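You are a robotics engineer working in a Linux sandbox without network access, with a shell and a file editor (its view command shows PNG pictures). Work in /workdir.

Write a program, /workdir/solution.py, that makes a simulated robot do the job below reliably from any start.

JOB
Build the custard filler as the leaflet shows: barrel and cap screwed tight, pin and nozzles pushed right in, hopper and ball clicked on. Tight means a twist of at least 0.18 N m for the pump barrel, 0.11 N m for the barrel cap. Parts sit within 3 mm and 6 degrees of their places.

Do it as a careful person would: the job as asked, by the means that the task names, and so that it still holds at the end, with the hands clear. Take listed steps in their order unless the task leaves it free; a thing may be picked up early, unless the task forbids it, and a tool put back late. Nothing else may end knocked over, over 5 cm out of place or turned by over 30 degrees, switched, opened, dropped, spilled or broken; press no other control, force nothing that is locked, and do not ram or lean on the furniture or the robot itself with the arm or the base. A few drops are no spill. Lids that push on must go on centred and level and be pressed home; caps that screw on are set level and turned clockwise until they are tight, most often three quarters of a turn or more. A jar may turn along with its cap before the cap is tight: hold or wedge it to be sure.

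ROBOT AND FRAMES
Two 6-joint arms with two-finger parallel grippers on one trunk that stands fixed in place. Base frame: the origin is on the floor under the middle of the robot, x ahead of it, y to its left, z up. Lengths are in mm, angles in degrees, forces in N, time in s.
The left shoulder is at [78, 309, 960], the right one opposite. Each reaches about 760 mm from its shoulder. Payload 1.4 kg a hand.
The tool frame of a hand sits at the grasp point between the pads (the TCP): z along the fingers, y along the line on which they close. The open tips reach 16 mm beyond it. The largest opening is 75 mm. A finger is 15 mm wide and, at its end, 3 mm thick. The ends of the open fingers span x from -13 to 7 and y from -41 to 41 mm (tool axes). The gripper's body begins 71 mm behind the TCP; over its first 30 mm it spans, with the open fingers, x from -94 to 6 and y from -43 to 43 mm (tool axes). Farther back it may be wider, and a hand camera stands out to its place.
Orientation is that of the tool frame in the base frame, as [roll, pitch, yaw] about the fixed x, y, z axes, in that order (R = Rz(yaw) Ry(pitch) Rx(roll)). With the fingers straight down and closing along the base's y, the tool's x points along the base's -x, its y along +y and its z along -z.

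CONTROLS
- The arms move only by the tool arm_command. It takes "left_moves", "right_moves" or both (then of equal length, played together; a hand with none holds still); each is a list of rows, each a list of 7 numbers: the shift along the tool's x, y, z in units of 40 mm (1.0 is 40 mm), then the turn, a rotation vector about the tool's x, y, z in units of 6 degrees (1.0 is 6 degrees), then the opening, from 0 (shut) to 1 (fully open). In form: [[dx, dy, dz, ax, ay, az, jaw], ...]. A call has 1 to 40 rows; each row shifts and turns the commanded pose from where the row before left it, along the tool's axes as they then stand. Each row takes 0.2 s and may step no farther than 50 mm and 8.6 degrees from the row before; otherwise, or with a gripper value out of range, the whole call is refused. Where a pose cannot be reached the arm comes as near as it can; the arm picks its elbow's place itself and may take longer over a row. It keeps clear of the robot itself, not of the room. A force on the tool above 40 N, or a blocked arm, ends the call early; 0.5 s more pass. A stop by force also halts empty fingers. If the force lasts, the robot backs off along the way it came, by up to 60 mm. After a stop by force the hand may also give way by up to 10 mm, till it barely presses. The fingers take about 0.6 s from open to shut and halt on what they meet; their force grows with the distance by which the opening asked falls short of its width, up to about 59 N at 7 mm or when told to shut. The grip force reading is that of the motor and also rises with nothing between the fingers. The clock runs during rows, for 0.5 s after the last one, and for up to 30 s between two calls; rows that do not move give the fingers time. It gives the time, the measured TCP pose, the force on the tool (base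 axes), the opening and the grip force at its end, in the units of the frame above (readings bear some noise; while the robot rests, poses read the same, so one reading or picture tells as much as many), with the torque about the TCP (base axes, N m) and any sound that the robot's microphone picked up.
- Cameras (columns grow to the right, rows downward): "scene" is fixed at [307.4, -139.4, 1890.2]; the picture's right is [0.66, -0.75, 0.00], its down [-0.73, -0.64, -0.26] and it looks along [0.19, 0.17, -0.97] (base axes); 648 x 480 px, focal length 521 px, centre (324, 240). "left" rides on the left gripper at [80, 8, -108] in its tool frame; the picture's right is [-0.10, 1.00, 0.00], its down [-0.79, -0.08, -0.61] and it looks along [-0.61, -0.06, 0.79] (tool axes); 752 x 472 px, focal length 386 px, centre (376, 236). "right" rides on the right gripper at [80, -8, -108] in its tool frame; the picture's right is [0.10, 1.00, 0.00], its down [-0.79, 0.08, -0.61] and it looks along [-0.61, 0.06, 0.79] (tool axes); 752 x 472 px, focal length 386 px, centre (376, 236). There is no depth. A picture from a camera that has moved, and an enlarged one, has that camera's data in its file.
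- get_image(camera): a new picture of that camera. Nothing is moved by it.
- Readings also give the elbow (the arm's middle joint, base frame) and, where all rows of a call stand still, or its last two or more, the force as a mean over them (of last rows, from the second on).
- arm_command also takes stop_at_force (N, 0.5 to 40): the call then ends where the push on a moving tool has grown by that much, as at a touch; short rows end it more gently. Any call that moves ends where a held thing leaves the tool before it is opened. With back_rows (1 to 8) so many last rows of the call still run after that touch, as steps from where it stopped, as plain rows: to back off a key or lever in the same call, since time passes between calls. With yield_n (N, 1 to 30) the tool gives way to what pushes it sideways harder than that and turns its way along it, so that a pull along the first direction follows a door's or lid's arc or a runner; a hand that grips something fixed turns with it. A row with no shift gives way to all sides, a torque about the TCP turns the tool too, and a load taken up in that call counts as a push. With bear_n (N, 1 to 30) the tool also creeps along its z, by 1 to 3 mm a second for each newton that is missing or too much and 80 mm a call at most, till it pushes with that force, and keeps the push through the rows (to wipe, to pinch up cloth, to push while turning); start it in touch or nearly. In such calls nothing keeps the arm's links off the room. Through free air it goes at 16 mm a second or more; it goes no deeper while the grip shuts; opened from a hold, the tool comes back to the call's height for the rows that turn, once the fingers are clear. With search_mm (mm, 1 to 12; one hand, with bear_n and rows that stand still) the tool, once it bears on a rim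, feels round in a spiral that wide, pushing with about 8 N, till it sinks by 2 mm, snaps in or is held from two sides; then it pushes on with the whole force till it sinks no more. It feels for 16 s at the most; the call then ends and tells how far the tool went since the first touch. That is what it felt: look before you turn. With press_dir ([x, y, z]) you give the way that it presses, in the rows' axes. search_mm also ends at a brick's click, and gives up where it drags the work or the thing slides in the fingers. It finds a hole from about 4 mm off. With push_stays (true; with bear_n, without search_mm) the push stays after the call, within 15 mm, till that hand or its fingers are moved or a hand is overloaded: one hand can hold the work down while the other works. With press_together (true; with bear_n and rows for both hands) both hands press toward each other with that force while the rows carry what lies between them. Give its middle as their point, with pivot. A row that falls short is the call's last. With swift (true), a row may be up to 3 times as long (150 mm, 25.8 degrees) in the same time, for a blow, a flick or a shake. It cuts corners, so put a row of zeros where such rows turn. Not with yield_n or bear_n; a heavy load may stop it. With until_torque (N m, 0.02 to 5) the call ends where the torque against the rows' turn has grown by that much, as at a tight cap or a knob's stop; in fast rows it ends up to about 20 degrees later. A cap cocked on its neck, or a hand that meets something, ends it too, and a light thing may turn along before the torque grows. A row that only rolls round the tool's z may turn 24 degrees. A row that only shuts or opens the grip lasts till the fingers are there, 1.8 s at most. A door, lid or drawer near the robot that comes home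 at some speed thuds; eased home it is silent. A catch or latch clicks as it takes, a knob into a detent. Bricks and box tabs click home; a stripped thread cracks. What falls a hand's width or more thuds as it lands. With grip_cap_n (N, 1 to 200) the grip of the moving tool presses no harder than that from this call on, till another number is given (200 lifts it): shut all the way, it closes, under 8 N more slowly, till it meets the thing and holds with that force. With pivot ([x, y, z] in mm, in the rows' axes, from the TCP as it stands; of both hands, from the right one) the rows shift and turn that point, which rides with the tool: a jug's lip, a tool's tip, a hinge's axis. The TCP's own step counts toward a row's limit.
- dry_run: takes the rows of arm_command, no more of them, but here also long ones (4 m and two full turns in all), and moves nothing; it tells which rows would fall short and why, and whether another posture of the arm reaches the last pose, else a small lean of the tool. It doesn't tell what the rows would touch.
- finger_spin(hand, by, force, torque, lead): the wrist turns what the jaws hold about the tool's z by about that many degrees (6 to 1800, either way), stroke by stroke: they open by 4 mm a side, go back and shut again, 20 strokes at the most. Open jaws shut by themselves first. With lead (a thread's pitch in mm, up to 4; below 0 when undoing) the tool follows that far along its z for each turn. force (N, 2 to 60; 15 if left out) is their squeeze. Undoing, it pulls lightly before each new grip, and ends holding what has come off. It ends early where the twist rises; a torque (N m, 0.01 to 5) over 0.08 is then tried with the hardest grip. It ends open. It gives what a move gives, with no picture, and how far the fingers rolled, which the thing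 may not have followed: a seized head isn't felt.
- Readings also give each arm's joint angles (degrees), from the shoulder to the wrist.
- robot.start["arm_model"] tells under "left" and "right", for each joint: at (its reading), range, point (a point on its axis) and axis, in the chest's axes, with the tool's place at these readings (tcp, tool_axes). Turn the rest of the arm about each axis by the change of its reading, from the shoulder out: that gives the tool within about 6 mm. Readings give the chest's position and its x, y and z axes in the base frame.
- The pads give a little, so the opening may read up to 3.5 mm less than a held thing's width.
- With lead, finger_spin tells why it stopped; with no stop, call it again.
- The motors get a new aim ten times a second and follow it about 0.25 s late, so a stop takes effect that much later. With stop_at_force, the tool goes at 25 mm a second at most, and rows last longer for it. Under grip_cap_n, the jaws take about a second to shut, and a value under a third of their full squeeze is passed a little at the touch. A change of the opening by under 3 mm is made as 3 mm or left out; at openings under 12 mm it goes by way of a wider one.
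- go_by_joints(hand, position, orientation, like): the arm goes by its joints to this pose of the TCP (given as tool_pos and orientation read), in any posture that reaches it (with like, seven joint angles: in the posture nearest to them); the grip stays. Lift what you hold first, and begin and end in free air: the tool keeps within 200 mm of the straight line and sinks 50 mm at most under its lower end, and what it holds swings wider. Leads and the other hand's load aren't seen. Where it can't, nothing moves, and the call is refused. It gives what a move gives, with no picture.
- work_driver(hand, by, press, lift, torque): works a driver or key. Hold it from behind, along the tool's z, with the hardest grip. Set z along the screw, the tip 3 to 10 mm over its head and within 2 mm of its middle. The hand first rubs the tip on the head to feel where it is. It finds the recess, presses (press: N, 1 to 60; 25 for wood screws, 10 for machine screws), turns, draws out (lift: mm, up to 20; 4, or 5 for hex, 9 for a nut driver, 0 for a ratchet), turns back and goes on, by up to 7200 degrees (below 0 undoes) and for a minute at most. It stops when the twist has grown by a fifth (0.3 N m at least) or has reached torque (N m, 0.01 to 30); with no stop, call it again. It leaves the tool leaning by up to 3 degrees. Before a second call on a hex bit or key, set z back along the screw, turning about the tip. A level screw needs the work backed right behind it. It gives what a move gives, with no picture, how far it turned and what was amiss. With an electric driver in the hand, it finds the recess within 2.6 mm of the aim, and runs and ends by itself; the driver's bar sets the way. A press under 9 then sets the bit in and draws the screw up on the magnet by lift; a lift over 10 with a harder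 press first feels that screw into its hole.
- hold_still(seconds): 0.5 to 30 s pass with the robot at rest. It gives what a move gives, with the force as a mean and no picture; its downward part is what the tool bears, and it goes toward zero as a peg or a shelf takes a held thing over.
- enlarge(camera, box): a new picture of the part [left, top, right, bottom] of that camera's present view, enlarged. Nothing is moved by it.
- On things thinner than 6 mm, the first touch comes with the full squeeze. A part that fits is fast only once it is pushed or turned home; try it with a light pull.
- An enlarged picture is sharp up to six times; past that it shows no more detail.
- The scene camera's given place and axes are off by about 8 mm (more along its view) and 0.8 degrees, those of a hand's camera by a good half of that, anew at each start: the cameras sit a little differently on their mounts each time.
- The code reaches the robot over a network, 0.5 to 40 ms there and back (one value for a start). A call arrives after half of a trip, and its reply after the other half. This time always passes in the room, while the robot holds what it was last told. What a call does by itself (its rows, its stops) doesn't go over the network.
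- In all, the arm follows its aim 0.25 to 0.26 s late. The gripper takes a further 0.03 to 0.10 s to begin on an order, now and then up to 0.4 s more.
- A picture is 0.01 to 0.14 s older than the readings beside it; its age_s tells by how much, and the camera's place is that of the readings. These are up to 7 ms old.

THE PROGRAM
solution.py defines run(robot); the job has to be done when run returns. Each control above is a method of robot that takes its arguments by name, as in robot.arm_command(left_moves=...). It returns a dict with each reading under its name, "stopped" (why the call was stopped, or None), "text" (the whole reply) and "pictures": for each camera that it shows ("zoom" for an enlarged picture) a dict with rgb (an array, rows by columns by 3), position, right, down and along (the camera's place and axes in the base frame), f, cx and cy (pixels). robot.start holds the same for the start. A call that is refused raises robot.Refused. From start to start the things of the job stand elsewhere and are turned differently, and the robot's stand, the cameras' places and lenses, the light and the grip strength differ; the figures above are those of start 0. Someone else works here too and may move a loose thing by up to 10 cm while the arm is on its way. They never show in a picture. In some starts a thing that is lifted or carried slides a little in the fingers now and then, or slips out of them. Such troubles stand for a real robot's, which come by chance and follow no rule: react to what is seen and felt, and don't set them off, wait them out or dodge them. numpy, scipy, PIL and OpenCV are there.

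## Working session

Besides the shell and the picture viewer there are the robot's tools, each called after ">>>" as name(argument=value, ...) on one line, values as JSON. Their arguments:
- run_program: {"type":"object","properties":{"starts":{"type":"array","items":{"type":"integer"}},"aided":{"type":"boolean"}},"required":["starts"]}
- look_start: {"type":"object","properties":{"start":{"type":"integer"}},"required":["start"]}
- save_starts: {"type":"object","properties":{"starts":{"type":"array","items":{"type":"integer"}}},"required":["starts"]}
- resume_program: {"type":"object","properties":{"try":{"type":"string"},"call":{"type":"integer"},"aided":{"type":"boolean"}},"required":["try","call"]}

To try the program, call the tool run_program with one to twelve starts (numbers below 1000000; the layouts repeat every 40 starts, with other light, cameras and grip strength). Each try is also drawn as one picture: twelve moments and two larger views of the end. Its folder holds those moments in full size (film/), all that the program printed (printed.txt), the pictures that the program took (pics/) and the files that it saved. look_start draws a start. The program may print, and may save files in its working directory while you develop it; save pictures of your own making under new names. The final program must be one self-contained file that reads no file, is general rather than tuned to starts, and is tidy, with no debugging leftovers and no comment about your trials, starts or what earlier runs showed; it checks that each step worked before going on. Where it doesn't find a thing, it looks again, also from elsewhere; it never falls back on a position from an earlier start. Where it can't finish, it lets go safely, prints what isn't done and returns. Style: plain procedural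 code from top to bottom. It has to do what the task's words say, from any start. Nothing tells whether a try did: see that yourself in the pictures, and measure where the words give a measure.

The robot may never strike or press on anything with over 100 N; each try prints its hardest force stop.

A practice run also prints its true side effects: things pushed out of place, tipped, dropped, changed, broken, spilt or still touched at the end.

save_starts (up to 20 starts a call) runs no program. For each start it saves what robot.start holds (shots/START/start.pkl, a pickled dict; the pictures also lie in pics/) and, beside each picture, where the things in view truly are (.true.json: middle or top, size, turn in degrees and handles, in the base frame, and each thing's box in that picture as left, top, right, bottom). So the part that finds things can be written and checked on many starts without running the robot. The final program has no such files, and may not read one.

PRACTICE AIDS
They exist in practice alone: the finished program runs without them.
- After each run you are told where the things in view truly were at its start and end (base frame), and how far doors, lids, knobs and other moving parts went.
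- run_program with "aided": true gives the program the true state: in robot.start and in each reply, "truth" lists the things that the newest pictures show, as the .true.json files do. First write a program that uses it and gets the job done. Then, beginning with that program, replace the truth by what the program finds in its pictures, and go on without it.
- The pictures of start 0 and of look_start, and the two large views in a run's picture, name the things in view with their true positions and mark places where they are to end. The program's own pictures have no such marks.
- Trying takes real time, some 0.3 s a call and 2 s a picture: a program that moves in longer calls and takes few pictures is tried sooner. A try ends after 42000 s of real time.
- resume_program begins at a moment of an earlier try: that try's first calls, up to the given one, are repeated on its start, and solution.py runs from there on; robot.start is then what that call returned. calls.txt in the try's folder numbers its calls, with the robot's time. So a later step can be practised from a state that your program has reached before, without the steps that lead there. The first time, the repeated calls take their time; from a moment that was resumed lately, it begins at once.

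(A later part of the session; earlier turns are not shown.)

```bash
cd /workdir/dev; cat src/e_looking.py
```

```text
# ---------------------------------------------------------------- looking

BODY_MIDDLE = np.array([0, -20, 60.0])
BODY_INSIDE = filling(BODY, -99, 0, 100)
BOARD = box(-455, 475, -185, 140, -100, 0)


def camera_pose(picture):
    return pose(np.array([picture['right'], picture['down'], picture['along']]).T, picture['position'])


def snap(camera, points=None):
    """A picture from a camera, or an enlarged one that takes in the given points."""
    if camera in arms and not arms[camera].get('rested'):
        note(controls.hold_still(seconds=0.5))
        arms[camera]['rested'] = True
    if points is None:
        picture = controls.get_image(camera=camera)['pictures'][camera]
    else:
        whole = {**world['cameras'][camera], 'pose': eye_of(camera)}
        size = np.array([whole['cx'], whole['cy']])
        pixels = project(whole, points)
        half = size * np.clip((np.ptp(pixels, axis=0) / 2 / size).max(), 0.3, 0.95)
        middle = np.clip((pixels.min(0) + pixels.max(0)) / 2, half, 2 * size - half)
        window = [int(round(edge)) for edge in (*(middle - half), *(middle + half))]
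        picture = controls.enlarge(camera=camera, box=window)['pictures']['zoom']
    picture = dict(picture, pose=eye_of(camera), hand=[])
    if camera in arms:
        picture['hand'] = placed(hand_shape(arms[camera]['gap']), tool_of(camera))
    return picture


def eye_of(camera):
    return tool_of(camera) @ arms[camera]['mount'] if camera in arms else camera_pose(world['cameras'][camera])


def corners(middle, radius):
    return middle + radius * np.vstack([np.eye(3), -np.eye(3)])


def viewpoint(hand, target, away, tilt, swing=0, roll=0):
    """A free pose from which the hand's camera sees a point past the fingers, from that far away or farther."""
    outward = target[:2] - [60, 300 * SIDE[hand]]
    facing = pointing(np.degrees(np.arctan2(outward[1], outward[0])) + swing, tilt) @ turn(Z, roll)
    for more in (0, 40, 80, -40, 130, -80, 190, 260, -120):
        tool = shift(target) @ facing @ shift(-arms[hand]['mount'][:3, 3] - (away + more) * np.array([-0.45, 0, 0.89]))
        joints = joints_for(hand, tool)
        if room_in_joints(joints) > 8 and clearance(hand, [joints], 75, things())[0] > 35:
            return tool
    return None


def find_body():
    """Seeks the body all over the scene camera's picture, by its edges."""
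    picture = snap('scene')
    places = np.array([[x, y, 750.0] for x in range(150, 800, 9) for y in range(-650, 650, 9)])
    places = places[in_view(picture, places, [])]
    tiles, candidates = np.unique(places[:, :2] // 330, axis=0, return_inverse=True)[1], []
    for tile in (places[tiles == k] for k in range(tiles.max() + 1)):
        for yaw in range(0, 360, 8):
            at = shift(tile.mean(0)) @ turn(Z, yaw)
            points, _, normals = visible_edges(picture, placed(BODY[:6], at), [], 9)
            if len(points) > 40:
                pixels = project(picture, tile[:, None] + (points - at[:3, 3]))
                scores = edge_score(picture, pixels, normals, 2) / len(points)
                candidates.append((scores.max(), shift(tile[scores.argmax()]) @ turn(Z, yaw)))
    fits = [fit([picture], BODY, at, at, [6, 6, 12, 0.5, 0.5, 3])
            for _, at in sorted(candidates, key=lambda candidate: -candidate[0])[:10]]
    at = max(fits, key=lambda result: result[1])[0]
    close = snap('scene', corners(carried(at, BODY_MIDDLE), 170))
    at, quality = fit([close], BODY, at, at, [4, 4, 12, 0.6, 0.6, 1.5])
    return shift(at[:3, 3]) @ turn(Z, np.degrees(np.arctan2(at[1, 0], at[0, 0]))), quality


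def calibrate_camera(hand, pictures):
    """Finds where the camera sits on the hand, from the open fingers in its pictures."""
    arm = arms[hand]
    lines = [(np.array(edge[k:k + 2]) + [0, arm['gap'] / 2, 0]) * [1, side, 1]
             for side in (1, -1) for edge in FINGER_EDGES for k in range(len(edge) - 1)]
    shape = [dict(frame=np.eye(4), lines=lines, middle=np.zeros(3), radius=0, opaque=False)]
    pictures = [dict(picture, pose=arm['mount'], hand=[]) for picture in pictures]
    error, quality = fit(pictures, shape, np.eye(4), arm['mount'], [4, 4, 4, 0.4, 0.4, 0.4])
    if quality > 0.35:
        arm['mount'] = inverse(error) @ arm['mount']


def calibrate_joints(views, first_guess):
    """Finds the offsets of the joint readings and the body's pose that explain the hand cameras' views of it."""
    def misfit(numbers):
        body, errors = first_guess @ shift(numbers[12:15]) @ turn(Z, numbers[15]), []
        for hand, joints, seen in views:
            eye = links(hand, joints + numbers[:12].reshape(2, 6)[list(SIDE).index(hand)])[-1] @ arms[hand]['mount']
            errors.extend(untwist(inverse(body @ shift(BODY_MIDDLE)) @ eye @ seen @ shift(BODY_MIDDLE)) * [1, 1, 1, 5, 5, 5])
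        return np.r_[errors, numbers / ([1.5] * 12 + [15, 15, 15, 1.5])]

    numbers = least_squares(misfit, np.zeros(16), loss='soft_l1', f_scale=2).x
    arms['left']['offsets'], arms['right']['offsets'] = numbers[:6], numbers[6:12]
    world['body'] = world['board'] = first_guess @ shift(numbers[12:15]) @ turn(Z, numbers[15])


def nearer_hand(point):
    return min(SIDE, key=lambda hand: length(point[:2] - [60, 300 * SIDE[hand]]))


def mind_unseen():
    """Keeps the arms as high over the board as the tallest part whose place is not known."""
    height = max(np.ptp(kind(name)['edges'][:, 2]) for name in SEATS if name not in {**world['loose'], **world['fitted']})
    world['unseen'] = placed([box(-500, 520, -200, 150, 0, height + 5)], world['board'])


def look_at(target, *view):
    """A list with an enlarged picture of a point from the nearer hand, or an empty one if that has no such view."""
    hand = nearer_hand(target)
    tool = viewpoint(hand, target, *view)
    if tool is None or arms[hand]['held']:
        return []
    if arms[hand]['jaw'] < 75:
        open_jaw(hand, 75)
    travel(hand, tool)
    return [dict(snap(hand, corners(target, 75)), wood=wood_colour(snap(hand)))]


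def calibrate(hand, views, first_guess):
    """Looks at the body and the board from several sides, to correct the hand's camera and joint readings."""
    pictures, known = [], 0
    for x, *view in ((0, 400, 15), (0, 270, 45, 0, -20), (0, 290, 35, 30), (0, 290, 35, -30, 15), (0, 380, 45),
                     (0, 450, 55, 0, 20), (0, 450, 40, -20), (-220, 380, 10), (-370, 340, 20, 15), (-340, 340, 20, -20),
                     (220, 380, 10), (370, 340, 20, -15), (340, 340, 20, 20)):
        target = carried(world['body'], BODY_MIDDLE if x == 0 else [x, 10, 20])
        tool = viewpoint(hand, target, *view) if (known < 4 if x == 0 else nearer_hand(target) == hand) else None
        if tool is None:
            continue
        travel(hand, tool)
        settle(hand, tool)
        pictures.append(dict(snap(hand), joints=arms[hand]['joints']))
        if in_view(pictures[-1], carried(world['body'], BODY_INSIDE), []).mean() < 0.4:
            continue
        seen, middle = world['body'], world['body'] @ shift(BODY_MIDDLE)
        for spread in ([6, 6, 6, 1, 1, 1] if known else [16, 16, 16, 2.5, 2.5, 2.5], [3, 3, 3, 0.7, 0.7, 0.7]):
            seen, quality = fit(pictures[-1:], BODY, seen, middle, spread)
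        if quality > 0.45:
            known += 1
            views.append((hand, arms[hand]['joints'], inverse(pictures[-1]['pose']) @ seen))
            calibrate_joints(views, first_guess)
    if not views:
        raise Trouble('the %s camera does not find the body' % hand)
    calibrate_camera(hand, pictures)
    calibrate_joints(views, first_guess)
    return pictures


def wood_colour(picture):
    wood = carried(world['board'], np.mgrid[-440:450:12, -170:120:12, 0:1].reshape(3, -1).T)
    wood = wood[in_view(picture, wood, things() + STAND)]
    return np.median(colours(picture, wood), 0) if len(wood) >= 10 else None


def likeness(picture, part):
    """A copy of the picture whose colours tell how much each pixel has the colour of a part."""
    colours(picture, Z)
    off = (picture['colours'] - picture['wood'] - part['colour']) / (0.3 * np.abs(part['colour']) + [0.07, 0.05, 0.45])
    return dict(picture, colours=np.exp(-0.5 * (off ** 2).sum(2)))


def contrast(like, part, at, places=np.zeros(3)):
    """How much more a part's colour shows inside its outline than around it, with its pose shifted to each place."""
    return sum(sign * colours(like, places[..., None, :] + carried(at, part[key])).mean(-1)
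               for sign, key in ((1, 'inside'), (-1, 'around')))


def peg_shows(pictures, at):
    """How well the handle's peg and hole are found. Only they tell which way round it lies."""
    bar, *rest = kind('handle')['shape']
    return fit(pictures, rest, at, at, [0.7] * 3 + [0] * 3, placed([bar], at))[1]


def confirm(views, name, at, slope):
    """Fits a loose part in the views that show it best. Gives its pose, and how well its edges and colour agree."""
    part, others, results = kind(name), things([name]) + STAND, [(at, 0.0)]
    shares = [in_view(picture, carried(at, part['skin']), others).mean() for picture, _ in views]
    order = np.argsort([length(picture['pose'][:3, 3] - at[:3, 3]) for picture, _ in views])
    for picture, like in [views[k] for k in order if shares[k] > max(0.6 - slope / 50, max(shares) - 0.15 - slope)][:3]:
        wide = 4 + 0.15 * length(part['skin'] - part['middle']).max() * (len(results) == 1)
        spread = [wide, wide, 1.5 + slope / 4, slope, slope, 0 if part['axis'] is Z and at[2, 2] > 0.9 else wide / 2 + slope]
        found, quality = fit([picture], part['shape'], at, shift(carried(at, part['middle'])), spread, others)
        quality += 0.4 * (peg_shows([picture], found) - 0.3) if name == 'handle' else 0
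        results = sorted(results + [(found, quality + 0.5 * contrast(like, part, found))], key=lambda result: -result[1])
        at = results[0][0]
    apart = distance(others, carried(at, part['skin'])).min() > -1 - slope / 2
    worths = [worth for _, worth in results[:-1][:2]]
    return at, apart * (sum(worths) + 0.1) / (len(worths) + 0.25)


def views_of(pictures, name):
    return [(picture, likeness(picture, kind(name))) for picture in pictures if picture['wood'] is not None]


def search(pictures, name, fallen):
    """Seeks a part in pictures. Gives a pose, and how well it fits.

    A part that stands on the board as it was laid out is sought by its colour. One that may have fallen is sought in
    every lie, on the table and on the body too, and by its edges as well.
    """
    part, others, views = kind(name), things([name]) + STAND, views_of(pictures, name)
    step = 90 if not fallen else 6 if name == 'handle' else 15
    facings = np.array([world['board'] @ turn(Z, yaw) @ lie for lie in part['lies'][:None if fallen else 1]
                        for yaw in range(0, 360, 360 if part['axis'] is Z and lie[2, 2] > 0.9 else step)])
    middles = facings[:, :3] @ [*part['middle'], 1]
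    facings = shift(-middles * [1, 1, 0] - world['board'][2, 3] * Z) @ facings
    places = np.mgrid[-560:580:4, -290:200:4, 0:1].reshape(3, -1).T
    inland = -distance([BOARD], places - 50 * Z)
    places = carried(world['board'], places - np.outer(12 * (inland < 0), Z))[(inland > 15) | fallen]
    for level, rise in ((6, 11.6), (30, 50)):  # on the body's plate and block
        places[distance(placed(BODY[:2], world['body']), places + level * Z) < 0, 2] += rise * fallen
    up = (middles[:, 2].min() - world['board'][2, 3]) * Z
    places = places[distance(others, places + up) > (2 if fallen else 8)]
    scores, counts = np.zeros((len(facings), len(places))), np.full(len(places), 0.3)
    for picture, like in views:
        seen = in_view(picture, places + up, others)
        counts += seen
        if not fallen:
            seen &= colours(dict(like, colours=cv2.dilate(like['colours'], np.ones((25, 25)))), places + up) > 0.4
        for facing, row in zip(facings, scores if seen.any() else ()):
            row[seen] += contrast(like, part, facing, places[seen])
            if fallen:
                centre = np.median(places[seen], 0)
                points, _, normals = visible_edges(dict(picture, hand=[]), placed(part['shape'], shift(centre) @ facing), [], 12)
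                pixels = project(picture, places[seen, None] + (points - centre))
                row[seen] += 1.5 * edge_score(picture, pixels, normals, 6) / (len(points) + 5)
    best = None, 0
    for k in peaks(places, scores.max(0) / counts, 20, 3 if fallen else 6):
        near = np.flatnonzero(length(places - places[k]) < 13)
        for way in peaks(facings[:, :3, :3].reshape(-1, 9), scores[:, near].max(1), 0.6, 4 if fallen else 2):
            at = shift(places[near[(scores[way] / counts)[near].argmax()]]) @ facings[way]
            best = max(best, confirm(views, name, at, 8 * fallen), key=lambda result: result[1])
    return best


def find_again(name, near):
    """Seeks a part in close pictures of spot after spot, the nearest first. Two views have to agree on it."""
    world['loose'].pop(name, None)
    mind_unseen()
    spots = carried(world['board'], np.mgrid[-495:530:113, -230:131:90, 10:11].reshape(3, -1).T)
    spots = np.vstack([[*near[:2], spots[0, 2]], spots])
    ways, best = ((250, 15, 0), (250, 35, 25), (250, 35, -25)), (None, 0.5)
    for count, (spot, k) in enumerate(sorted(itertools.product(spots, range(3)),
                                             key=lambda look: length(look[0] - spots[0]) + 140 * look[1])[:70]):
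        pictures = look_at(spot, *ways[k])
        at, worth = search(pictures, name, True)
        if worth > best[1]:
            middle = carried(at, kind(name)['middle'])
            more = look_at(middle, *ways[k - 1]) or look_at(middle, *ways[k - 2])
            results = [confirm(views_of(pictures + more, name), name, guess, 8) for guess in (at, search(more, name, True)[0])
                       if guess is not None and length(carried(guess, kind(name)['middle']) - middle) < 25]
            best = max(best, *results, key=lambda result: result[1])
            log('  candidate', name, count, round(worth, 2), [round(result[1], 2) for result in results])  #dev
        if best[1] > max(0.51, 0.66 - 0.015 * count):
            break
    world['unseen'] = []
    if best[0] is None:
        raise Trouble('the %s is not to be found' % name)
    world['loose'][name] = best[0]


def get_ready():
    """Finds the body, calibrates both arms on it, and finds the parts."""
    world.update(cameras=controls.start['pictures'], loose={}, fitted={}, unseen=[], cradles=[], snaps=0, clicked=set())
    for hand in SIDE:
        arms[hand] = dict(offsets=np.zeros(6), lag=np.array([FRICTION_LAG] * 2), jaw=75, held=None, home=True, stays=[])
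    note(controls.start)
    for hand, arm in arms.items():
        arm['mount'] = inverse(tool_of(hand)) @ camera_pose(world['cameras'][hand])
    for swing in (0, -50, 45):
        for hand in SIDE:
            set_aim(hand, HOME + [swing, 0, 0, 0, 0, 0])
        at, quality = find_body()
        if quality > 0.42:
            break
    else:
        raise Trouble('the filler body is not to be seen')
    for hand in SIDE if swing else ():
        set_aim(hand, HOME)
    world.update(body=at, board=at, body_in_scene=at, body_lost=False)
    mind_unseen()
    views = []
    pictures = {hand: calibrate(hand, views, at) for hand in SIDE}
    for hand, arm in arms.items():
        for picture in pictures[hand]:
            tool = links(hand, picture['joints'] + arm['offsets'])[-1]
            picture.update(pose=tool @ arm['mount'], hand=placed(hand_shape(75), tool))
            picture['wood'] = wood_colour(picture)
    doubtful = {}
    for name in sorted(SEATS, key=lambda name: list(KIT).index(name.split()[0])):  # the plainest first
        found, worth = search(pictures['left'] + pictures['right'], name, False)
        (world['loose'] if worth > 0.63 else doubtful)[name] = found if worth > 0.4 else world['board']
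    for name, guess in doubtful.items():
        find_again(name, carried(guess, kind(name)['middle']))
    world['cradles'] = things(['body'] + [name for name in SEATS if not kind(name)['rest']])
    world['unseen'] = []
```

```bash
cd /workdir/dev; cat src/f_planning.py
```

```text
# ---------------------------------------------------------------- choosing grasps

FINGERTIP, FINGER_CORNER = np.array([1, 0, 15.0]), np.array([7, 0, 15.5])

# The leaflet's order, and each part's seat in the body's frame.
SEATS = {'ring 1': (INLET, 0, 61.5), 'ring 2': (PUMP, 0, 61.5), 'cone 1': (INLET, 0, 70), 'cone 2': (PUMP, 0, 70),
         'barrel': (PUMP, 0, 69.5), 'spring': (PUMP, 0, 82), 'piston': (PUMP, 0, 112), 'cap': (PUMP, 0, 135),
         'collar': (PUMP, 0, 153), 'handle': (0, 0, 194), 'pin': (0, -15.7, 194), 'ball': (118.2, 0, 202),
         'tray': (60, -92, 12), 'nozzle 1': (35, -56, 43.6), 'nozzle 2': (85, -56, 43.6),
         'hopper': (INLET, 0, 69.5), 'lid': (INLET, 0, 171)}

# pinches: where the lowest corner of the fingers may take the part. headings: which way they may point in its frame.
# steepest: how far they may tilt. width: across the pinch. squeeze: the grip's force.
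# entry: how far from its seat the part comes to the mouth. lean: how it leans there. step: how far aside it tries
# if it sticks there. bite: how far past the mouth it counts as inside. play: how far off its line it may then seem.
# drop: how far from its seat it is let go. mate: the part that it goes into or onto.
# fit: whether it is loose, pushed in or pressed till it snaps. tight: the twist that it is screwed to.
HANDLING = {
    'ring': dict(pinches=[(x, 0, 6.5) for x in (-21, 21)], width=6, squeeze=12, entry=20.5, lean=8, bite=1.8, drop=15),
    'cone': dict(pinches=[(0, 0, 14)], width=12, squeeze=20, entry=12, drop=1),
    'barrel': dict(pinches=[(0, 0, 50)], width=44, squeeze=20, entry=12.5, drop=6, tight=0.18),
    'spring': dict(pinches=[(0, 0, 17)], width=32, squeeze=10, entry=63, bite=8, play=8, step=2.8, drop=49,
                   mate='barrel'),
    'piston': dict(pinches=[(0, 0, 52)], width=12, squeeze=25, entry=33, play=5, step=2, drop=2, mate='barrel'),
    'cap': dict(pinches=[(0, 0, 3)], width=55.5, squeeze=25, entry=36, play=13, drop=6, mate='piston', tight=0.11),
    'collar': dict(pinches=[(0, 0, 3)], width=26, squeeze=25, entry=32, play=13, drop=3, mate='piston'),
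    'handle': dict(pinches=[(118.3, 0, 9.5)], headings=(70, 90, 110, 250, 270, 290), width=8, squeeze=60, entry=20,
                   lean=10, play=12, drop=0),
    'pin': dict(pinches=[(0, 0.5, -4.5)], steepest=34, width=17.5, squeeze=60, entry=42, drop=14, fit='push'),
    'ball': dict(pinches=[(0, 0, 4)], width=32, squeeze=60, entry=16, bite=2.5, play=6, drop=0.5, mate='handle',
                 fit='snap'),
    'tray': dict(pinches=[(x, 0, 7) for x in (-48.7, 48.7)], headings=(90, 270), width=2.4, squeeze=30, entry=5,
                 lean=7, play=5, drop=1),
    'nozzle': dict(pinches=[(0, -9, -7)], width=19.8, squeeze=60, entry=23, lean=8, bite=1.8, drop=0, fit='push'),
    'hopper': dict(pinches=[(x, 0, 86) for x in (-50.7, 50.7)], steepest=66, width=3.4, squeeze=40, entry=12.5, drop=1.5),
    # The hopper only clicks on under a push along its middle, which it gets through the lid's knob.
    'lid': dict(pinches=[(0, 0, 15)], width=23, squeeze=30, entry=8, play=5, drop=1, mate='hopper', fit='snap'),
}


# The handle has play in its fork, the ball moves it, and the tray has play in its frame: how well they are centred.
TOLERANCES = dict(handle=(1.6, 3, 2), ball=(9, 1.2, 2.5), tray=(1.4, 1.4, 2))

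# For parts that lie awkwardly: where the middle of the pads may take them, and how far they may lean when set upright.
RESCUES = dict(hopper=([(x, 0, 99) for x in (-50.7, 50.7)], 10), handle=([(118.3, 0, 16)], 30), collar=([(0, 0, 7)], 45),
               cone=([(0, 0, 18)], 30), pin=([(0, -7, 0)], 0), nozzle=([(0, -8, 0)], 0), piston=([(0, 0, 50)], 30),
               spring=([(0, 0, 18)], 33), barrel=([(0, 0, 52)], 20))


def grasp_at(pinch, heading, tilt, upright):
    """The tool's pose for a pinch. The more the fingers are tilted, the deeper they take an upright part."""
    tool = pointing(heading, tilt) @ shift(-FINGERTIP - upright * np.clip((tilt - 10) / 5, 0, 6) * X)
    return shift(pinch - Z * carried(tool, FINGER[0])[:, 2].min()) @ tool


for key, part in KIT.items():
    part.update(headings=(90,), steepest=54, lean=0, bite=4, play=3.5, step=1.2, mate=None, fit='loose', tight=0)
    part.update(HANDLING[key], way=Y if part['axis'] is Y else -Z)
    ways = list(itertools.product(part['pinches'], part['headings'], range(-2, part['steepest'] + 1, 4)))
    part['grasps'] = np.array([grasp_at(*way, part['axis'] is not Y) for way in ways])
    part['slant'] = np.array([abs(tilt - 20) / 150 for _, _, tilt in ways])
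    # Steep fingers lie along the hopper's round rim as a chord. They only serve to fetch it from far off.
    part['steep'] = np.array([max(0, tilt - 34) * (key == 'hopper') for _, _, tilt in ways])
    part['grasps'] = shift(np.outer(part['steep'], [0, 0.6, 0.25])) @ part['grasps']
    if part['axis'] is Y:
        part['turns'] = turn(Y, np.arange(-60, 61, 5))
    else:
        part['turns'] = turn(Z, np.arange(0, 360, 6 if part['axis'] is Z else 180 if key == 'tray' else 360))
    if key in ('spring', 'collar', 'barrel'):  # both ends are alike
        flip = shift((part['edges'][:, 2].min() + part['edges'][:, 2].max()) * Z) @ turn(X, 180)
        part['turns'] = np.vstack([part['turns'], part['turns'] @ flip])
    if key in RESCUES:
        pads, most = RESCUES[key]
        tilts = range(-40, 41, 10) if key == 'hopper' else range(-130, 131, 10)
        ways = list(itertools.product(pads, (90,) if part['axis'] is Z else (90, 270), tilts))
        part['rescues'] = np.array([shift(pad) @ pointing(*way) @ shift([-1, 0, -11]) for pad, *way in ways])
        leans = turn(part['rescues'][:, :3, 1] * np.array([[np.clip(tilt - np.clip(tilt, -10, 30), -most, most)]
                                                           for _, _, tilt in ways]))
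        part['leans'] = np.array([inverse(part['foot']) @ grounded(part, lean) for lean in leans])


def ease(hand, tools, gap, shape):
    """How well the arm can pass through each row of tool poses: above 0 if it can, and about 1 if with ease."""
    joints = joints_for(hand, tools)
    room = np.minimum((room_in_joints(joints) - 2) / 18, (joints[..., 2] - 22) / 45).min(-1)  # a bent elbow is steadier
    free, possible = np.full(room.shape, -1.0), (room > 0) & (tools[..., 0, 2, 2] < -0.25)
    if possible.any():
        gaps = clearance(hand, joints[possible].reshape(-1, 6), gap, shape, touch=True)
        free[possible] = (gaps.reshape(possible.sum(), -1).min(1) - 2) / 12
    return np.minimum(room, free).clip(None, 1) + 0.03 * (room + free).clip(None, 5) * (np.minimum(room, free) > 0)


def reach(name, at, seated=False, grasps=None):
    """For each hand and grasp: the ease of holding a part at a pose, and that pose with the part turned for it."""
    part = kind(name)
    steps = np.outer([part['drop'], part['entry'] + 10], -at[:3, :3] @ part['way']) if seated else np.outer([0, 45], Z)
    poses, shape = at @ part['turns'], things([name])
    tools = shift(steps) @ (poses @ (part['grasps'] if grasps is None else grasps)[:, None])[:, :, None]
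    eases = np.array([ease(hand, tools, min(75, part['width'] + (8 if seated else 18)), shape) for hand in SIDE])
    if seated:
        eases[:, part['steep'] > 0] = -1
    level = 1 - np.abs(tools[:, :, 0, 2, 1]) * (0.4 if seated else 0.8)
    eases = np.where(eases > 0, eases * level, -1)
    return eases.max(-1), poses[eases.argmax(-1)]


def best_grasp(name, source, target):
    """Of two reaches: the least ease, the hand, the tool's pose in the part's frame, and the part's two poses."""
    least = np.minimum(source[0], target[0])
    worth = np.where(least > 0, least + 0.2 * (source[0] + target[0]) - kind(name)['slant'] - kind(name)['steep'] / 15, -9)
    k = np.unravel_index(worth.argmax(), worth.shape)
    return least[k], list(SIDE)[k[0]], kind(name)['grasps'][k[1]], source[1][k], target[1][k]


def free_places(name, lies=(), yaws=(-20, 0, 20)):
    """Poses on the board where a part could be set down, upright or lying in one of the given ways."""
    part, taken = kind(name), placed(things([name]) + world['cradles'], inverse(world['board']))

    def room(poses):
        skins = np.array([carried(at, part['skin']) for at in poses])
        return np.minimum(distance(taken, skins) - 15, -distance([BOARD], skins * [1, 1, 0] - 50 * Z)).min(1)

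    spots = np.mgrid[-440:460:20, -160:130:20, 0:1].reshape(3, -1).T
    spots = spots[peaks(spots, room(shift(spots) @ part['foot']), 60, 20)]
    poses = np.array([shift(spot) @ turn(Z, yaw) @ lie for spot in spots for lie in (part['foot'], *lies)
                      for yaw in ((0,) if part['axis'] is Z and lie[2, 2] > 0.9 else yaws)]).reshape(-1, 4, 4)
    return world['board'] @ poses[room(poses) > -5] if len(poses) else poses


def plan_rescue(name, target):
    """For a part that lies awkwardly: chooses the first of up to three moves after which a grasp takes it to its seat."""
    part = kind(name)
    source = reach(name, world['loose'][name], grasps=part['rescues'])
    for places in (free_places(name), free_places(name, [lie for lie in part['lies'] if lie[2, 2] < 0.9], range(0, 360, 30))):
        upright = places[:, 2, 2] > 0.9
        leans = np.where(upright[:, None, None, None], part['leans'], np.eye(4))
        takes = np.array([reach(name, place, grasps=part['rescues'])[0] for place in places])
        leaves = [reach(name, place, grasps=lean @ part['rescues']) for place, lean in zip(places, leans)]
        eases = np.array([leave[0] for leave in leaves]) * (1 - 0.5 * length(leans[:, None, :, :2, 2]))
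        onward = np.array([best_grasp(name, reach(name, place), target)[0] if good else -1
                           for place, good in zip(places, upright)])
        for _ in range(3):
            worth = np.minimum(np.minimum(source[0], eases), onward[:, None, None]) + 0.02 * (source[0] + eases)
            place, *k = np.unravel_index(worth.argmax(), worth.shape)
            if worth.max() > 0.12:
                log('  rescue', name, _, worth.max().round(2), k, pretty(inverse(world['board']) @ places[place]))  #dev
                return (list(SIDE)[k[0]], part['rescues'][k[1]], source[1][k[0], k[1]], inverse(leans[place, k[1]]),
                        leaves[place][1][k[0], k[1]])
            onward = np.minimum(np.minimum(takes[:, None], eases).max((2, 3)), onward).max(1)
    return None


def plan(name, goal):
    """Chooses how to take a part to its seat or, where no one grasp does that well, to a free place on the way.

    Gives the hand, the grasp, the part's pose for it, a change of the part's frame that makes it fit where it is to go,
    and the free place or None.
    """
    source, target = reach(name, world['loose'][name]), reach(name, goal, True)
    least, *choice, end = best_grasp(name, source, target)
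    best = 3 * least, *choice, inverse(end) @ goal, None
    for place in free_places(name) if least < 0.25 and source[0].max() > 0 else ():
        between = reach(name, place)
        first, *choice, end = best_grasp(name, source, between)
        second = best_grasp(name, between, target)[0]
        worth = min(first, second) + 0.2 * second - length(place[:3, 3] - world['loose'][name][:3, 3]) / 2000
        best = max(best, (worth if min(first, second) > 0 else -1, *choice, np.eye(4), end), key=lambda result: result[0])
    log('  grasp', name, best[1], 'tilt', round(np.degrees(np.arccos(-best[2][2, 2]))), round(best[0], 2), best[-1] is None) if best[0] > 0 else 0  #dev
    choice = best[1:] if best[0] > 0 else 'rescues' in kind(name) and plan_rescue(name, target)
    if not choice:
        raise Trouble('the %s is out of reach' % name)
    return choice


def front_ease(body):
    """With the body at a pose: the ease of fitting the hardest of the parts that go in from the front."""
    kept, names, eases = dict(world), list(SEATS), []
    for name in (name for name in names if kind(name)['way'] is Y):
        world.update(body=body, loose={}, fitted={before: shift(SEATS[before]) for before in names[:names.index(name)]})
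        eases.append(reach(name, body @ shift(SEATS[name]), True)[0].max())
    world.update(kept)
    return min(eases)


def plan_strokes(name):
    """Chooses the hand and the grasp that can turn a fitted part farthest. Gives the tool's poses in the part's frame."""
    post = placed([box(-24, 21, -25, 25, 61, 215)], world['body'])  # with a margin, since the body turns if it is brushed
    part, shape, best = kind(name), things([name]) + post, (0, None, [])
    holds = turn(Z, np.arange(354, -1, -6)) @ part['grasps'][:, None]
    for hand in SIDE:
        tools = (world['body'] @ shift(SEATS[name]) @ holds)[:, :, None]
        for row, eases in zip(holds, ease(hand, tools, part['width'] + 10, shape)):
            first = eases.argmin()
            for good, run in itertools.groupby(np.roll(np.arange(len(row)), -first), lambda k: eases[k] > 0.3):
                run = list(run)
                best = max(best, (good * eases[run].clip(0, 0.7).sum(), hand, row[run]), key=lambda result: result[0])
    if len(best[2]) < 4:
        raise Trouble('there is no room to turn the %s' % name)
    return best[1:]


def plan_touch(hand, spots, costs):
    """Chooses one of some spots in the body's frame, and the tool's pose there in which the shut fingers touch it."""
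    ways = list(itertools.product(range(len(spots)), range(-60, 241, 20), (0, 15, 30, 42)))
    tools = np.array([shift(spots[k]) @ pointing(*way) @ shift(-FINGER_CORNER) for k, *way in ways])
    eases, overhead = (ease(hand, shift(np.outer(heights, Z)) @ world['body'] @ tools[:, None], 0, things())
                       for heights in ([0, 30], [70, 110]))
    if eases.max() <= 0:
        raise Trouble('there is no room for the %s hand on the body' % hand)
    worths = eases + 0.3 * overhead.clip(-1, 1) - [costs[k] + tilt / 300 for k, _, tilt in ways]
    return tools[np.argmax(np.where(eases > 0, worths, -9))]


VERBOSE = True; log = print  #dev
```

```bash
cd /workdir/dev; sed -n 1,300p src/g_handling.py
```

```text
# ---------------------------------------------------------------- taking parts up

def locate(name, pictures):
    """Measures a loose part in close pictures. Tells whether it still stands about where it was thought to."""
    part, others, guess = kind(name), things([name]), world['loose'][name]
    for wide, slope in ((5, 2 if part['axis'] is Y else 0.4), (8, 7)):
        spread = [wide, wide, wide * len(pictures) / 2, slope, slope, wide / 2 * (part['axis'] is not Z or guess[2, 2] < 0.9)]
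        at, quality = fit(pictures, part['shape'], guess, shift(carried(guess, part['middle'])), spread, others)
        if quality > 0.45:
            break
    else:
        find_again(name, carried(guess, part['middle']))
        return False
    best = at, 0
    for roll in (0, 180, 90, 270) if name == 'handle' else ():
        for end in (at @ turn(X, roll), at @ turn(X, roll) @ shift([117.3, 0, 0]) @ turn(Z, 180)):
            best = max(best, (end, peg_shows(pictures, end)), key=lambda result: result[1])
        if best[1] > 0.4:
            break
    world['loose'][name] = best[0]
    change = untwist(inverse(guess) @ best[0])
    return length(change[:3]) < 15 and length(change[3:]) < 20


def grasp(hand, name, at, tool, squeeze):
    """Shuts the fingers on a part, which should be at a pose for which the tool was to be at another."""
    arm, part = arms[hand], kind(name)
    log('pick miss', untwist(inverse(tool) @ tool_of(hand)).round(1))  #dev
    shut_jaw(hand, squeeze)
    log('gap', arm['gap'], 'for', part['width'], untwist(inverse(tool) @ tool_of(hand)).round(1))  #dev
    arm.update(held=name, grip=inverse(tool_of(hand)) @ at, pinched=carried(inverse(tool_of(hand)) @ tool, FINGERTIP),
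               lean=np.eye(4))
    move_in_grip(hand, shift(-arm['pinched'][1] * Y))
    return holding(hand)


def move_in_grip(hand, motion):
    """Takes note of a motion of the held part, given in the tool's frame."""
    arms[hand].update(grip=motion @ arms[hand]['grip'], pinched=carried(motion, arms[hand]['pinched']))


def holding(hand):
    """Whether the fingers stand as far apart as the part in them is wide."""
    width = kind(arms[hand]['held'])['width']
    return max(width - 4.5, 0.25 * width) < arms[hand]['gap'] < width + 3


def pick(name):
    """Takes a part up. Gives the hand, and a free place where it is to be set down or None if it can go to its seat."""
    part = kind(name)
    if name not in world['loose']:
        raise Trouble('the %s is not to be found' % name)
    for tries in range(7):
        hand, hold, world['loose'][name], change, place = plan(name, world['body'] @ shift(SEATS[name]))
        open_jaw(hand, part['width'] + 18)
        travel(hand, shift(52 * Z) @ world['loose'][name] @ hold)
        pictures = [snap(hand)]
        if not locate(name, pictures):
            continue
        settle(hand, shift(22 * Z) @ world['loose'][name] @ hold)
        # It takes both pictures to tell how far off a see-through part is.
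        if not locate(name, [snap(hand)] + ([] if part['shape'][0]['opaque'] else pictures)):
            continue
        descend(hand, world['loose'][name] @ hold)
        if grasp(hand, name, world['loose'][name], world['loose'][name] @ hold, part['squeeze']):
            low = tool_of(hand)
            glide(hand, shift(25 * Z) @ low)
            if see_held(hand, [snap(hand, held_points(hand))], things([name])):
                miss = carried(inverse(arms[hand]['grip']), FINGERTIP) - carried(hold, FINGERTIP)
                log('pinch', name, miss.round(1))  #dev
                if tries > 1 or place is not None or length(miss) < 6 and (miss[2] > -1.8 or not name.startswith('ring')):
                    arms[hand]['grip'] = arms[hand]['grip'] @ change
                    del world['loose'][name]
                    return hand, place
            if holding(hand):
                descend(hand, low)
        open_jaw(hand, part['width'] + 18)
        glide(hand, shift(35 * Z) @ tool_of(hand))
    raise Trouble('the %s cannot be taken up' % name)


def held_pose(hand):
    return tool_of(hand) @ arms[hand]['grip']


def held_points(hand):
    skin = carried(tool_of(hand), load_of(hand))
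    return np.vstack([skin + 12, skin - 12])


def see_held(hand, pictures, blockers):
    """Measures how the part sits in the fingers. Tells whether it is there."""
    arm, shape = arms[hand], kind(arms[hand]['held'])['shape']
    pinch = tool_of(hand) @ shift([-2, 0, 10])
    move_in_grip(hand, shift(-arm['pinched'][1] * Y))  # what is pinched stays midway between the fingers
    best = fit(pictures, shape, held_pose(hand), pinch, [0] * 6, blockers)
    for margin, spread in ((0.015, [1, 0.5, 1, 0.7, 2, 0.7]), (0.04, [4, 0.6, 4, 2, 7, 2]), (0.06, [7, 1, 7, 4, 16, 4])):
        result = fit(pictures, shape, held_pose(hand), pinch, spread, blockers)
        best = result if result[1] > best[1] + margin else best
        if best[1] > 0.52:
            break
    if best[1] > 0.38:
        move_in_grip(hand, inverse(tool_of(hand)) @ best[0] @ inverse(arm['grip']))
    return best[1] > 0.38 and holding(hand)


def let_go(hand, way=-Z):
    """Opens the fingers and draws them back against a direction."""
    open_jaw(hand, max(kind(arms[hand]['held'])['width'] + 10, 30 * arms[hand]['held'].startswith('ring')))
    glide(hand, shift(-30 * way) @ tool_of(hand), 50)


def set_down(hand, place):
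    """Sets the held part down on the board."""
    arm, tool = arms[hand], place @ inverse(arms[hand]['grip'])
    travel(hand, shift(30 * Z) @ tool)
    glide(hand, shift(-4 * Z) @ tool, 35)
    world['loose'][arm['held']] = held_pose(hand)
    let_go(hand)


def put_aside(hand):
    """Sets the held part down on a free place that the hand reaches well, as upright as the grip allows."""
    arm, part = arms[hand], kind(arms[hand]['held'])
    places = (free_places(arm['held'], yaws=(0,))[:, None] @ turn(Z, np.arange(0, 360, 20))).reshape(-1, 4, 4)
    for lean in turn(arm['grip'][1, :3], np.array([0, 15, -15, 30, -30, 60, -60, 90, -90])):
        grip = arm['grip'] @ inverse(grounded(part, lean)) @ part['foot']
        eases = ease(hand, shift(np.outer([0, 30], Z)) @ (places @ inverse(grip))[:, None], part['width'] + 10, things())
        if eases.max(initial=0) > 0:
            worths = np.where(eases > 0, eases - length(places[:, :3, 3] - held_pose(hand)[:3, 3]) / 600, -9)
            arm['grip'] = grip
            return set_down(hand, places[worths.argmax()])
    raise Trouble('there is no room to set the %s down' % arm['held'])


# ---------------------------------------------------------------- putting parts in

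def assembly(without=None):
    """The shape of the parts that are fitted."""
    return [solid for name, seat in world['fitted'].items() if name != without
            for solid in placed(kind(name)['shape'], world['body'] @ seat)]


def seat_of(name):
    """A part's seat in the body's frame, shifted with the part that it goes into or onto."""
    part, mouth = kind(name), SEATS[name] - kind(name)['entry'] * kind(name)['way']
    moved = world['fitted'][part['mate']] @ inverse(shift(SEATS[part['mate']])) if part['mate'] else np.eye(4)
    return moved @ shift(SEATS[name]) if name == 'ball' else shift(SEATS[name] + carried(moved, mouth) - mouth)


def way_of(name):
    return (world['body'] @ seat_of(name))[:3, :3] @ kind(name)['way']


def look(hand, name, wide=1.5):
    """Measures the body, the mate and the held part from close by a part's seat. Gives an enlarged picture."""
    part, arm = kind(name), arms[hand]
    mouth = world['body'] @ shift(SEATS[name] - part['entry'] * part['way'])
    held = placed(part['shape'], held_pose(hand)) if arm['held'] else []
    points = corners(mouth[:3, 3], 35)
    pictures = [snap(hand), snap(hand, np.vstack([points, held_points(hand)]) if held else points)]
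    best = None, 0
    for spread in (wide, 6, 12):
        at, _ = fit(pictures[:1], BODY, world['body'], mouth, [spread] * 3 + [spread / 6] * 3, held + assembly())
        result = fit(pictures, BODY, at, mouth, [1, 1, 1, 0.25, 0.25, 0.25], held + assembly())
        best = result if result[1] > best[1] + 0.03 else best
        if best[1] > 0.48:
            break
    if best[1] < 0.4:
        world['body_lost'] = True
        raise Trouble('the body is not to be seen from the seat of the %s' % name)
    world['body'] = best[0]
    body, mate = placed(BODY, world['body']), part['mate']
    if mate and held:
        at = world['body'] @ world['fitted'][mate]
        slack = (at, [0.7, 0.7, 0.7, 1, 5, 0.5]) if mate == 'handle' else (mouth, [1.2, 1.2, 0.5, 0.8, 0.8, 0.4])
        at, quality = fit(pictures, kind(mate)['shape'], at, *slack, held + body + assembly(mate))
        if quality > 0.4:
            world['fitted'][mate] = inverse(world['body']) @ at
    if held and not see_held(hand, pictures[1:], body + assembly(name)):
        raise Trouble('the %s has left the fingers' % name)
    log('look', name, misfit(hand, name).round(1) if held else '', (seat_of(name)[:3, 3] - SEATS[name]).round(1) if mate else '', verr(name, inverse(world['body']) @ held_pose(hand)) if held else '')  #dev
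    return pictures[1]


def come_near(hand, name, tool):
    """Goes to a pose near a part's seat, given in the body's frame, after a look from farther off."""
    for back in (45, 20, 0):
        off = shift(back * (backward(world['body'] @ tool) + 0.5 * Z)) @ world['body'] @ tool
        joints = joints_for(hand, off)
        if min(room_in_joints(joints) - 3, joints[2] - 36, clearance(hand, [joints], arms[hand]['gap'], things(), load_of(hand))[0] - 8) > 0:
            break
    travel(hand, off)
    look(hand, name, 5)
    travel(hand, world['body'] @ tool)


def misfit(hand, name):
    """The shift and turn of the held part from its seat."""
    return untwist(inverse(world['body'] @ seat_of(name)) @ held_pose(hand))


def short_of(hand, name):
    """How far the held part, or the corner that it leads with, still has to go along its way."""
    return (arms[hand]['lean'][:3, 3] - misfit(hand, name)[:3]) @ kind(name)['way']


def entered(hand, name):
    """Whether the held part is past the mouth of its seat."""
    part = kind(name)
    return (short_of(hand, name) < max(part['entry'] - part['bite'], part['drop'] + 1.5)
            and length(np.cross(misfit(hand, name)[:3], part['way'])) < part['play'])


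def tool_before(hand, name, back, aside=0):
    """The tool's pose when the held part is that far from its seat. Once well in, it heads for the plain seat."""
    arm, part = arms[hand], kind(name)
    seat = seat_of(name) if back > max(part['entry'] - 20, 4) else shift(SEATS[name])
    return world['body'] @ seat @ shift(aside - back * part['way']) @ arm['lean'] @ inverse(arm['grip'])


def sideways(hand, name):
    """The direction across a part's way in which the camera judges distances worst, and the one square to it."""
    across = np.cross(held_pose(hand)[:3, 3] - eye_of(hand)[:3, 3], way_of(name))
    return np.cross(way_of(name), across) / length(across), across / length(across)


def rock(hand, name, force):
    """Pushes the held part lightly along its way and moves it round, so that it slips in."""
    angles, sizes = np.arange(20) * np.pi / 3, np.r_[np.linspace(0.7, 1.7, 15), 1.3, 0.9, 0.5, 0, 0]
    round_and_round = np.c_[np.sin(angles), 0.7 * np.sin(angles - np.minimum(angles, np.pi / 2))] * sizes[:, None]
    push(hand, tool_before(hand, name, short_of(hand, name)), held_pose(hand)[:3, 3],
         force * way_of(name) + round_and_round @ sideways(hand, name))
    log('rock', misfit(hand, name).round(1))  #dev


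def leaning(hand, name):
    """How the held part leans at the mouth of its seat, the way that it is then drawn, and where it is set straight.

    A ring leads with the side away from the fingers, and ends with the inner finger on top of the boss. The tray leads
    with a corner by the fingers. The handle keeps off the stop behind its fork.
    """
    arm, part = arms[hand], kind(name)
    pinch = carried(inverse(arm['grip']), arm['pinched']) * [1, 1, 0]
    if name.startswith('ring'):
        draw = pinch / length(pinch)
        return shift(-1.5 * draw) @ turn(np.cross(draw, Z), part['lean']), draw, (part['entry'] - 8.5, -3 * draw)
    if name == 'tray':
        draw = np.sqrt(0.5) * np.array([np.sign(pinch[0]), -1, 0])
        return shift(6.7 * Z - 3.5 * draw) @ turn(np.cross(Z, draw), part['lean']), 1.2 * draw, (-2, 2 * draw)
    draw, off = Z if part['way'] is Y else -Y, 3 * X * (name == 'handle')
    return shift(off) @ turn(np.cross(draw, part['way']), part['lean']), draw, (part['entry'] - 10, 4 * draw + off)


def enter(hand, name):
    """Steers the held part by sight into the mouth of its seat. Where it sticks, it tries again a little aside.

    A part with little play leans, so that one edge dips in first, and is drawn against that side of the mouth.
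    """
    arm, part, upright = arms[hand], kind(name), kind(name)['way'][2] != 0
    for aside in part['step'] * np.array([0, 0, 1, -1, 0, 2, -2, 0]):
        joints = joints_for(hand, tool_before(hand, name, part['entry']))
        if min(room_in_joints(joints), clearance(hand, [joints], arm['gap'], things(), touch=True)[0] + 4) < 0:
            break
        arm['lean'], draw, straight = leaning(hand, name)
        offset = shift(aside * sideways(hand, name)[0])
        for _ in range(4):
            settle(hand, offset @ tool_before(hand, name, part['entry'] + 10), way_of(name))
            look(hand, name)
            error = untwist(inverse(offset @ tool_before(hand, name, short_of(hand, name)) @ arm['grip']) @ held_pose(hand))
            if length(error[:3]) < (3 if upright else 2) and length(error[3:]) < 2 and short_of(hand, name) > part['entry'] + 6:
                break
        if upright:
            trim(hand, arm['grip'][:3, 3], (offset @ tool_before(hand, name, part['entry']) @ arm['grip'])[:3, 3])
            depth = part['entry'] - max(7, part['bite'] + 3)
            lower = (depth - short_of(hand, name)) / levers(hand, held_pose(hand)[:3, 3])[0][1, 2]
            lead = (arm['lag'][0] + arm['lag'][1]) / 2 + lower * np.array([[0.3], [0.6], [0.8], [1], [1]])
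            play(hand, resting(hand) + lead * np.eye(6)[1])
        else:
            glide(hand, offset @ tool_before(hand, name, part['entry'] - 8), 14)
        log('dip', aside, misfit(hand, name).round(1))  #dev
        if part['lean']:
            glide(hand, tool_before(hand, name, part['entry'] - 6, 8 * draw), 14)
            log('wipe', misfit(hand, name).round(1))  #dev
            arm['lean'] = np.eye(4)
            glide(hand, tool_before(hand, name, *straight), 20)
            log('straight', misfit(hand, name).round(1))  #dev
        if not entered(hand, name):
            rock(hand, name, 2.5)
        look(hand, name)
        if entered(hand, name):
            if part['mate'] == 'piston':  # the rod leans with the part that is now round it
                world['fitted']['piston'] = shift(SEATS['piston'])
            return
        glide(hand, shift((short_of(hand, name) - part['entry'] - 16) * way_of(name)) @ tool_of(hand), 40)
    raise Trouble('the %s does not go into its seat' % name)


def feed(hand, name):
    """Moves the held part on along its way, a little at a time, until it is at its depth or sticks."""
```

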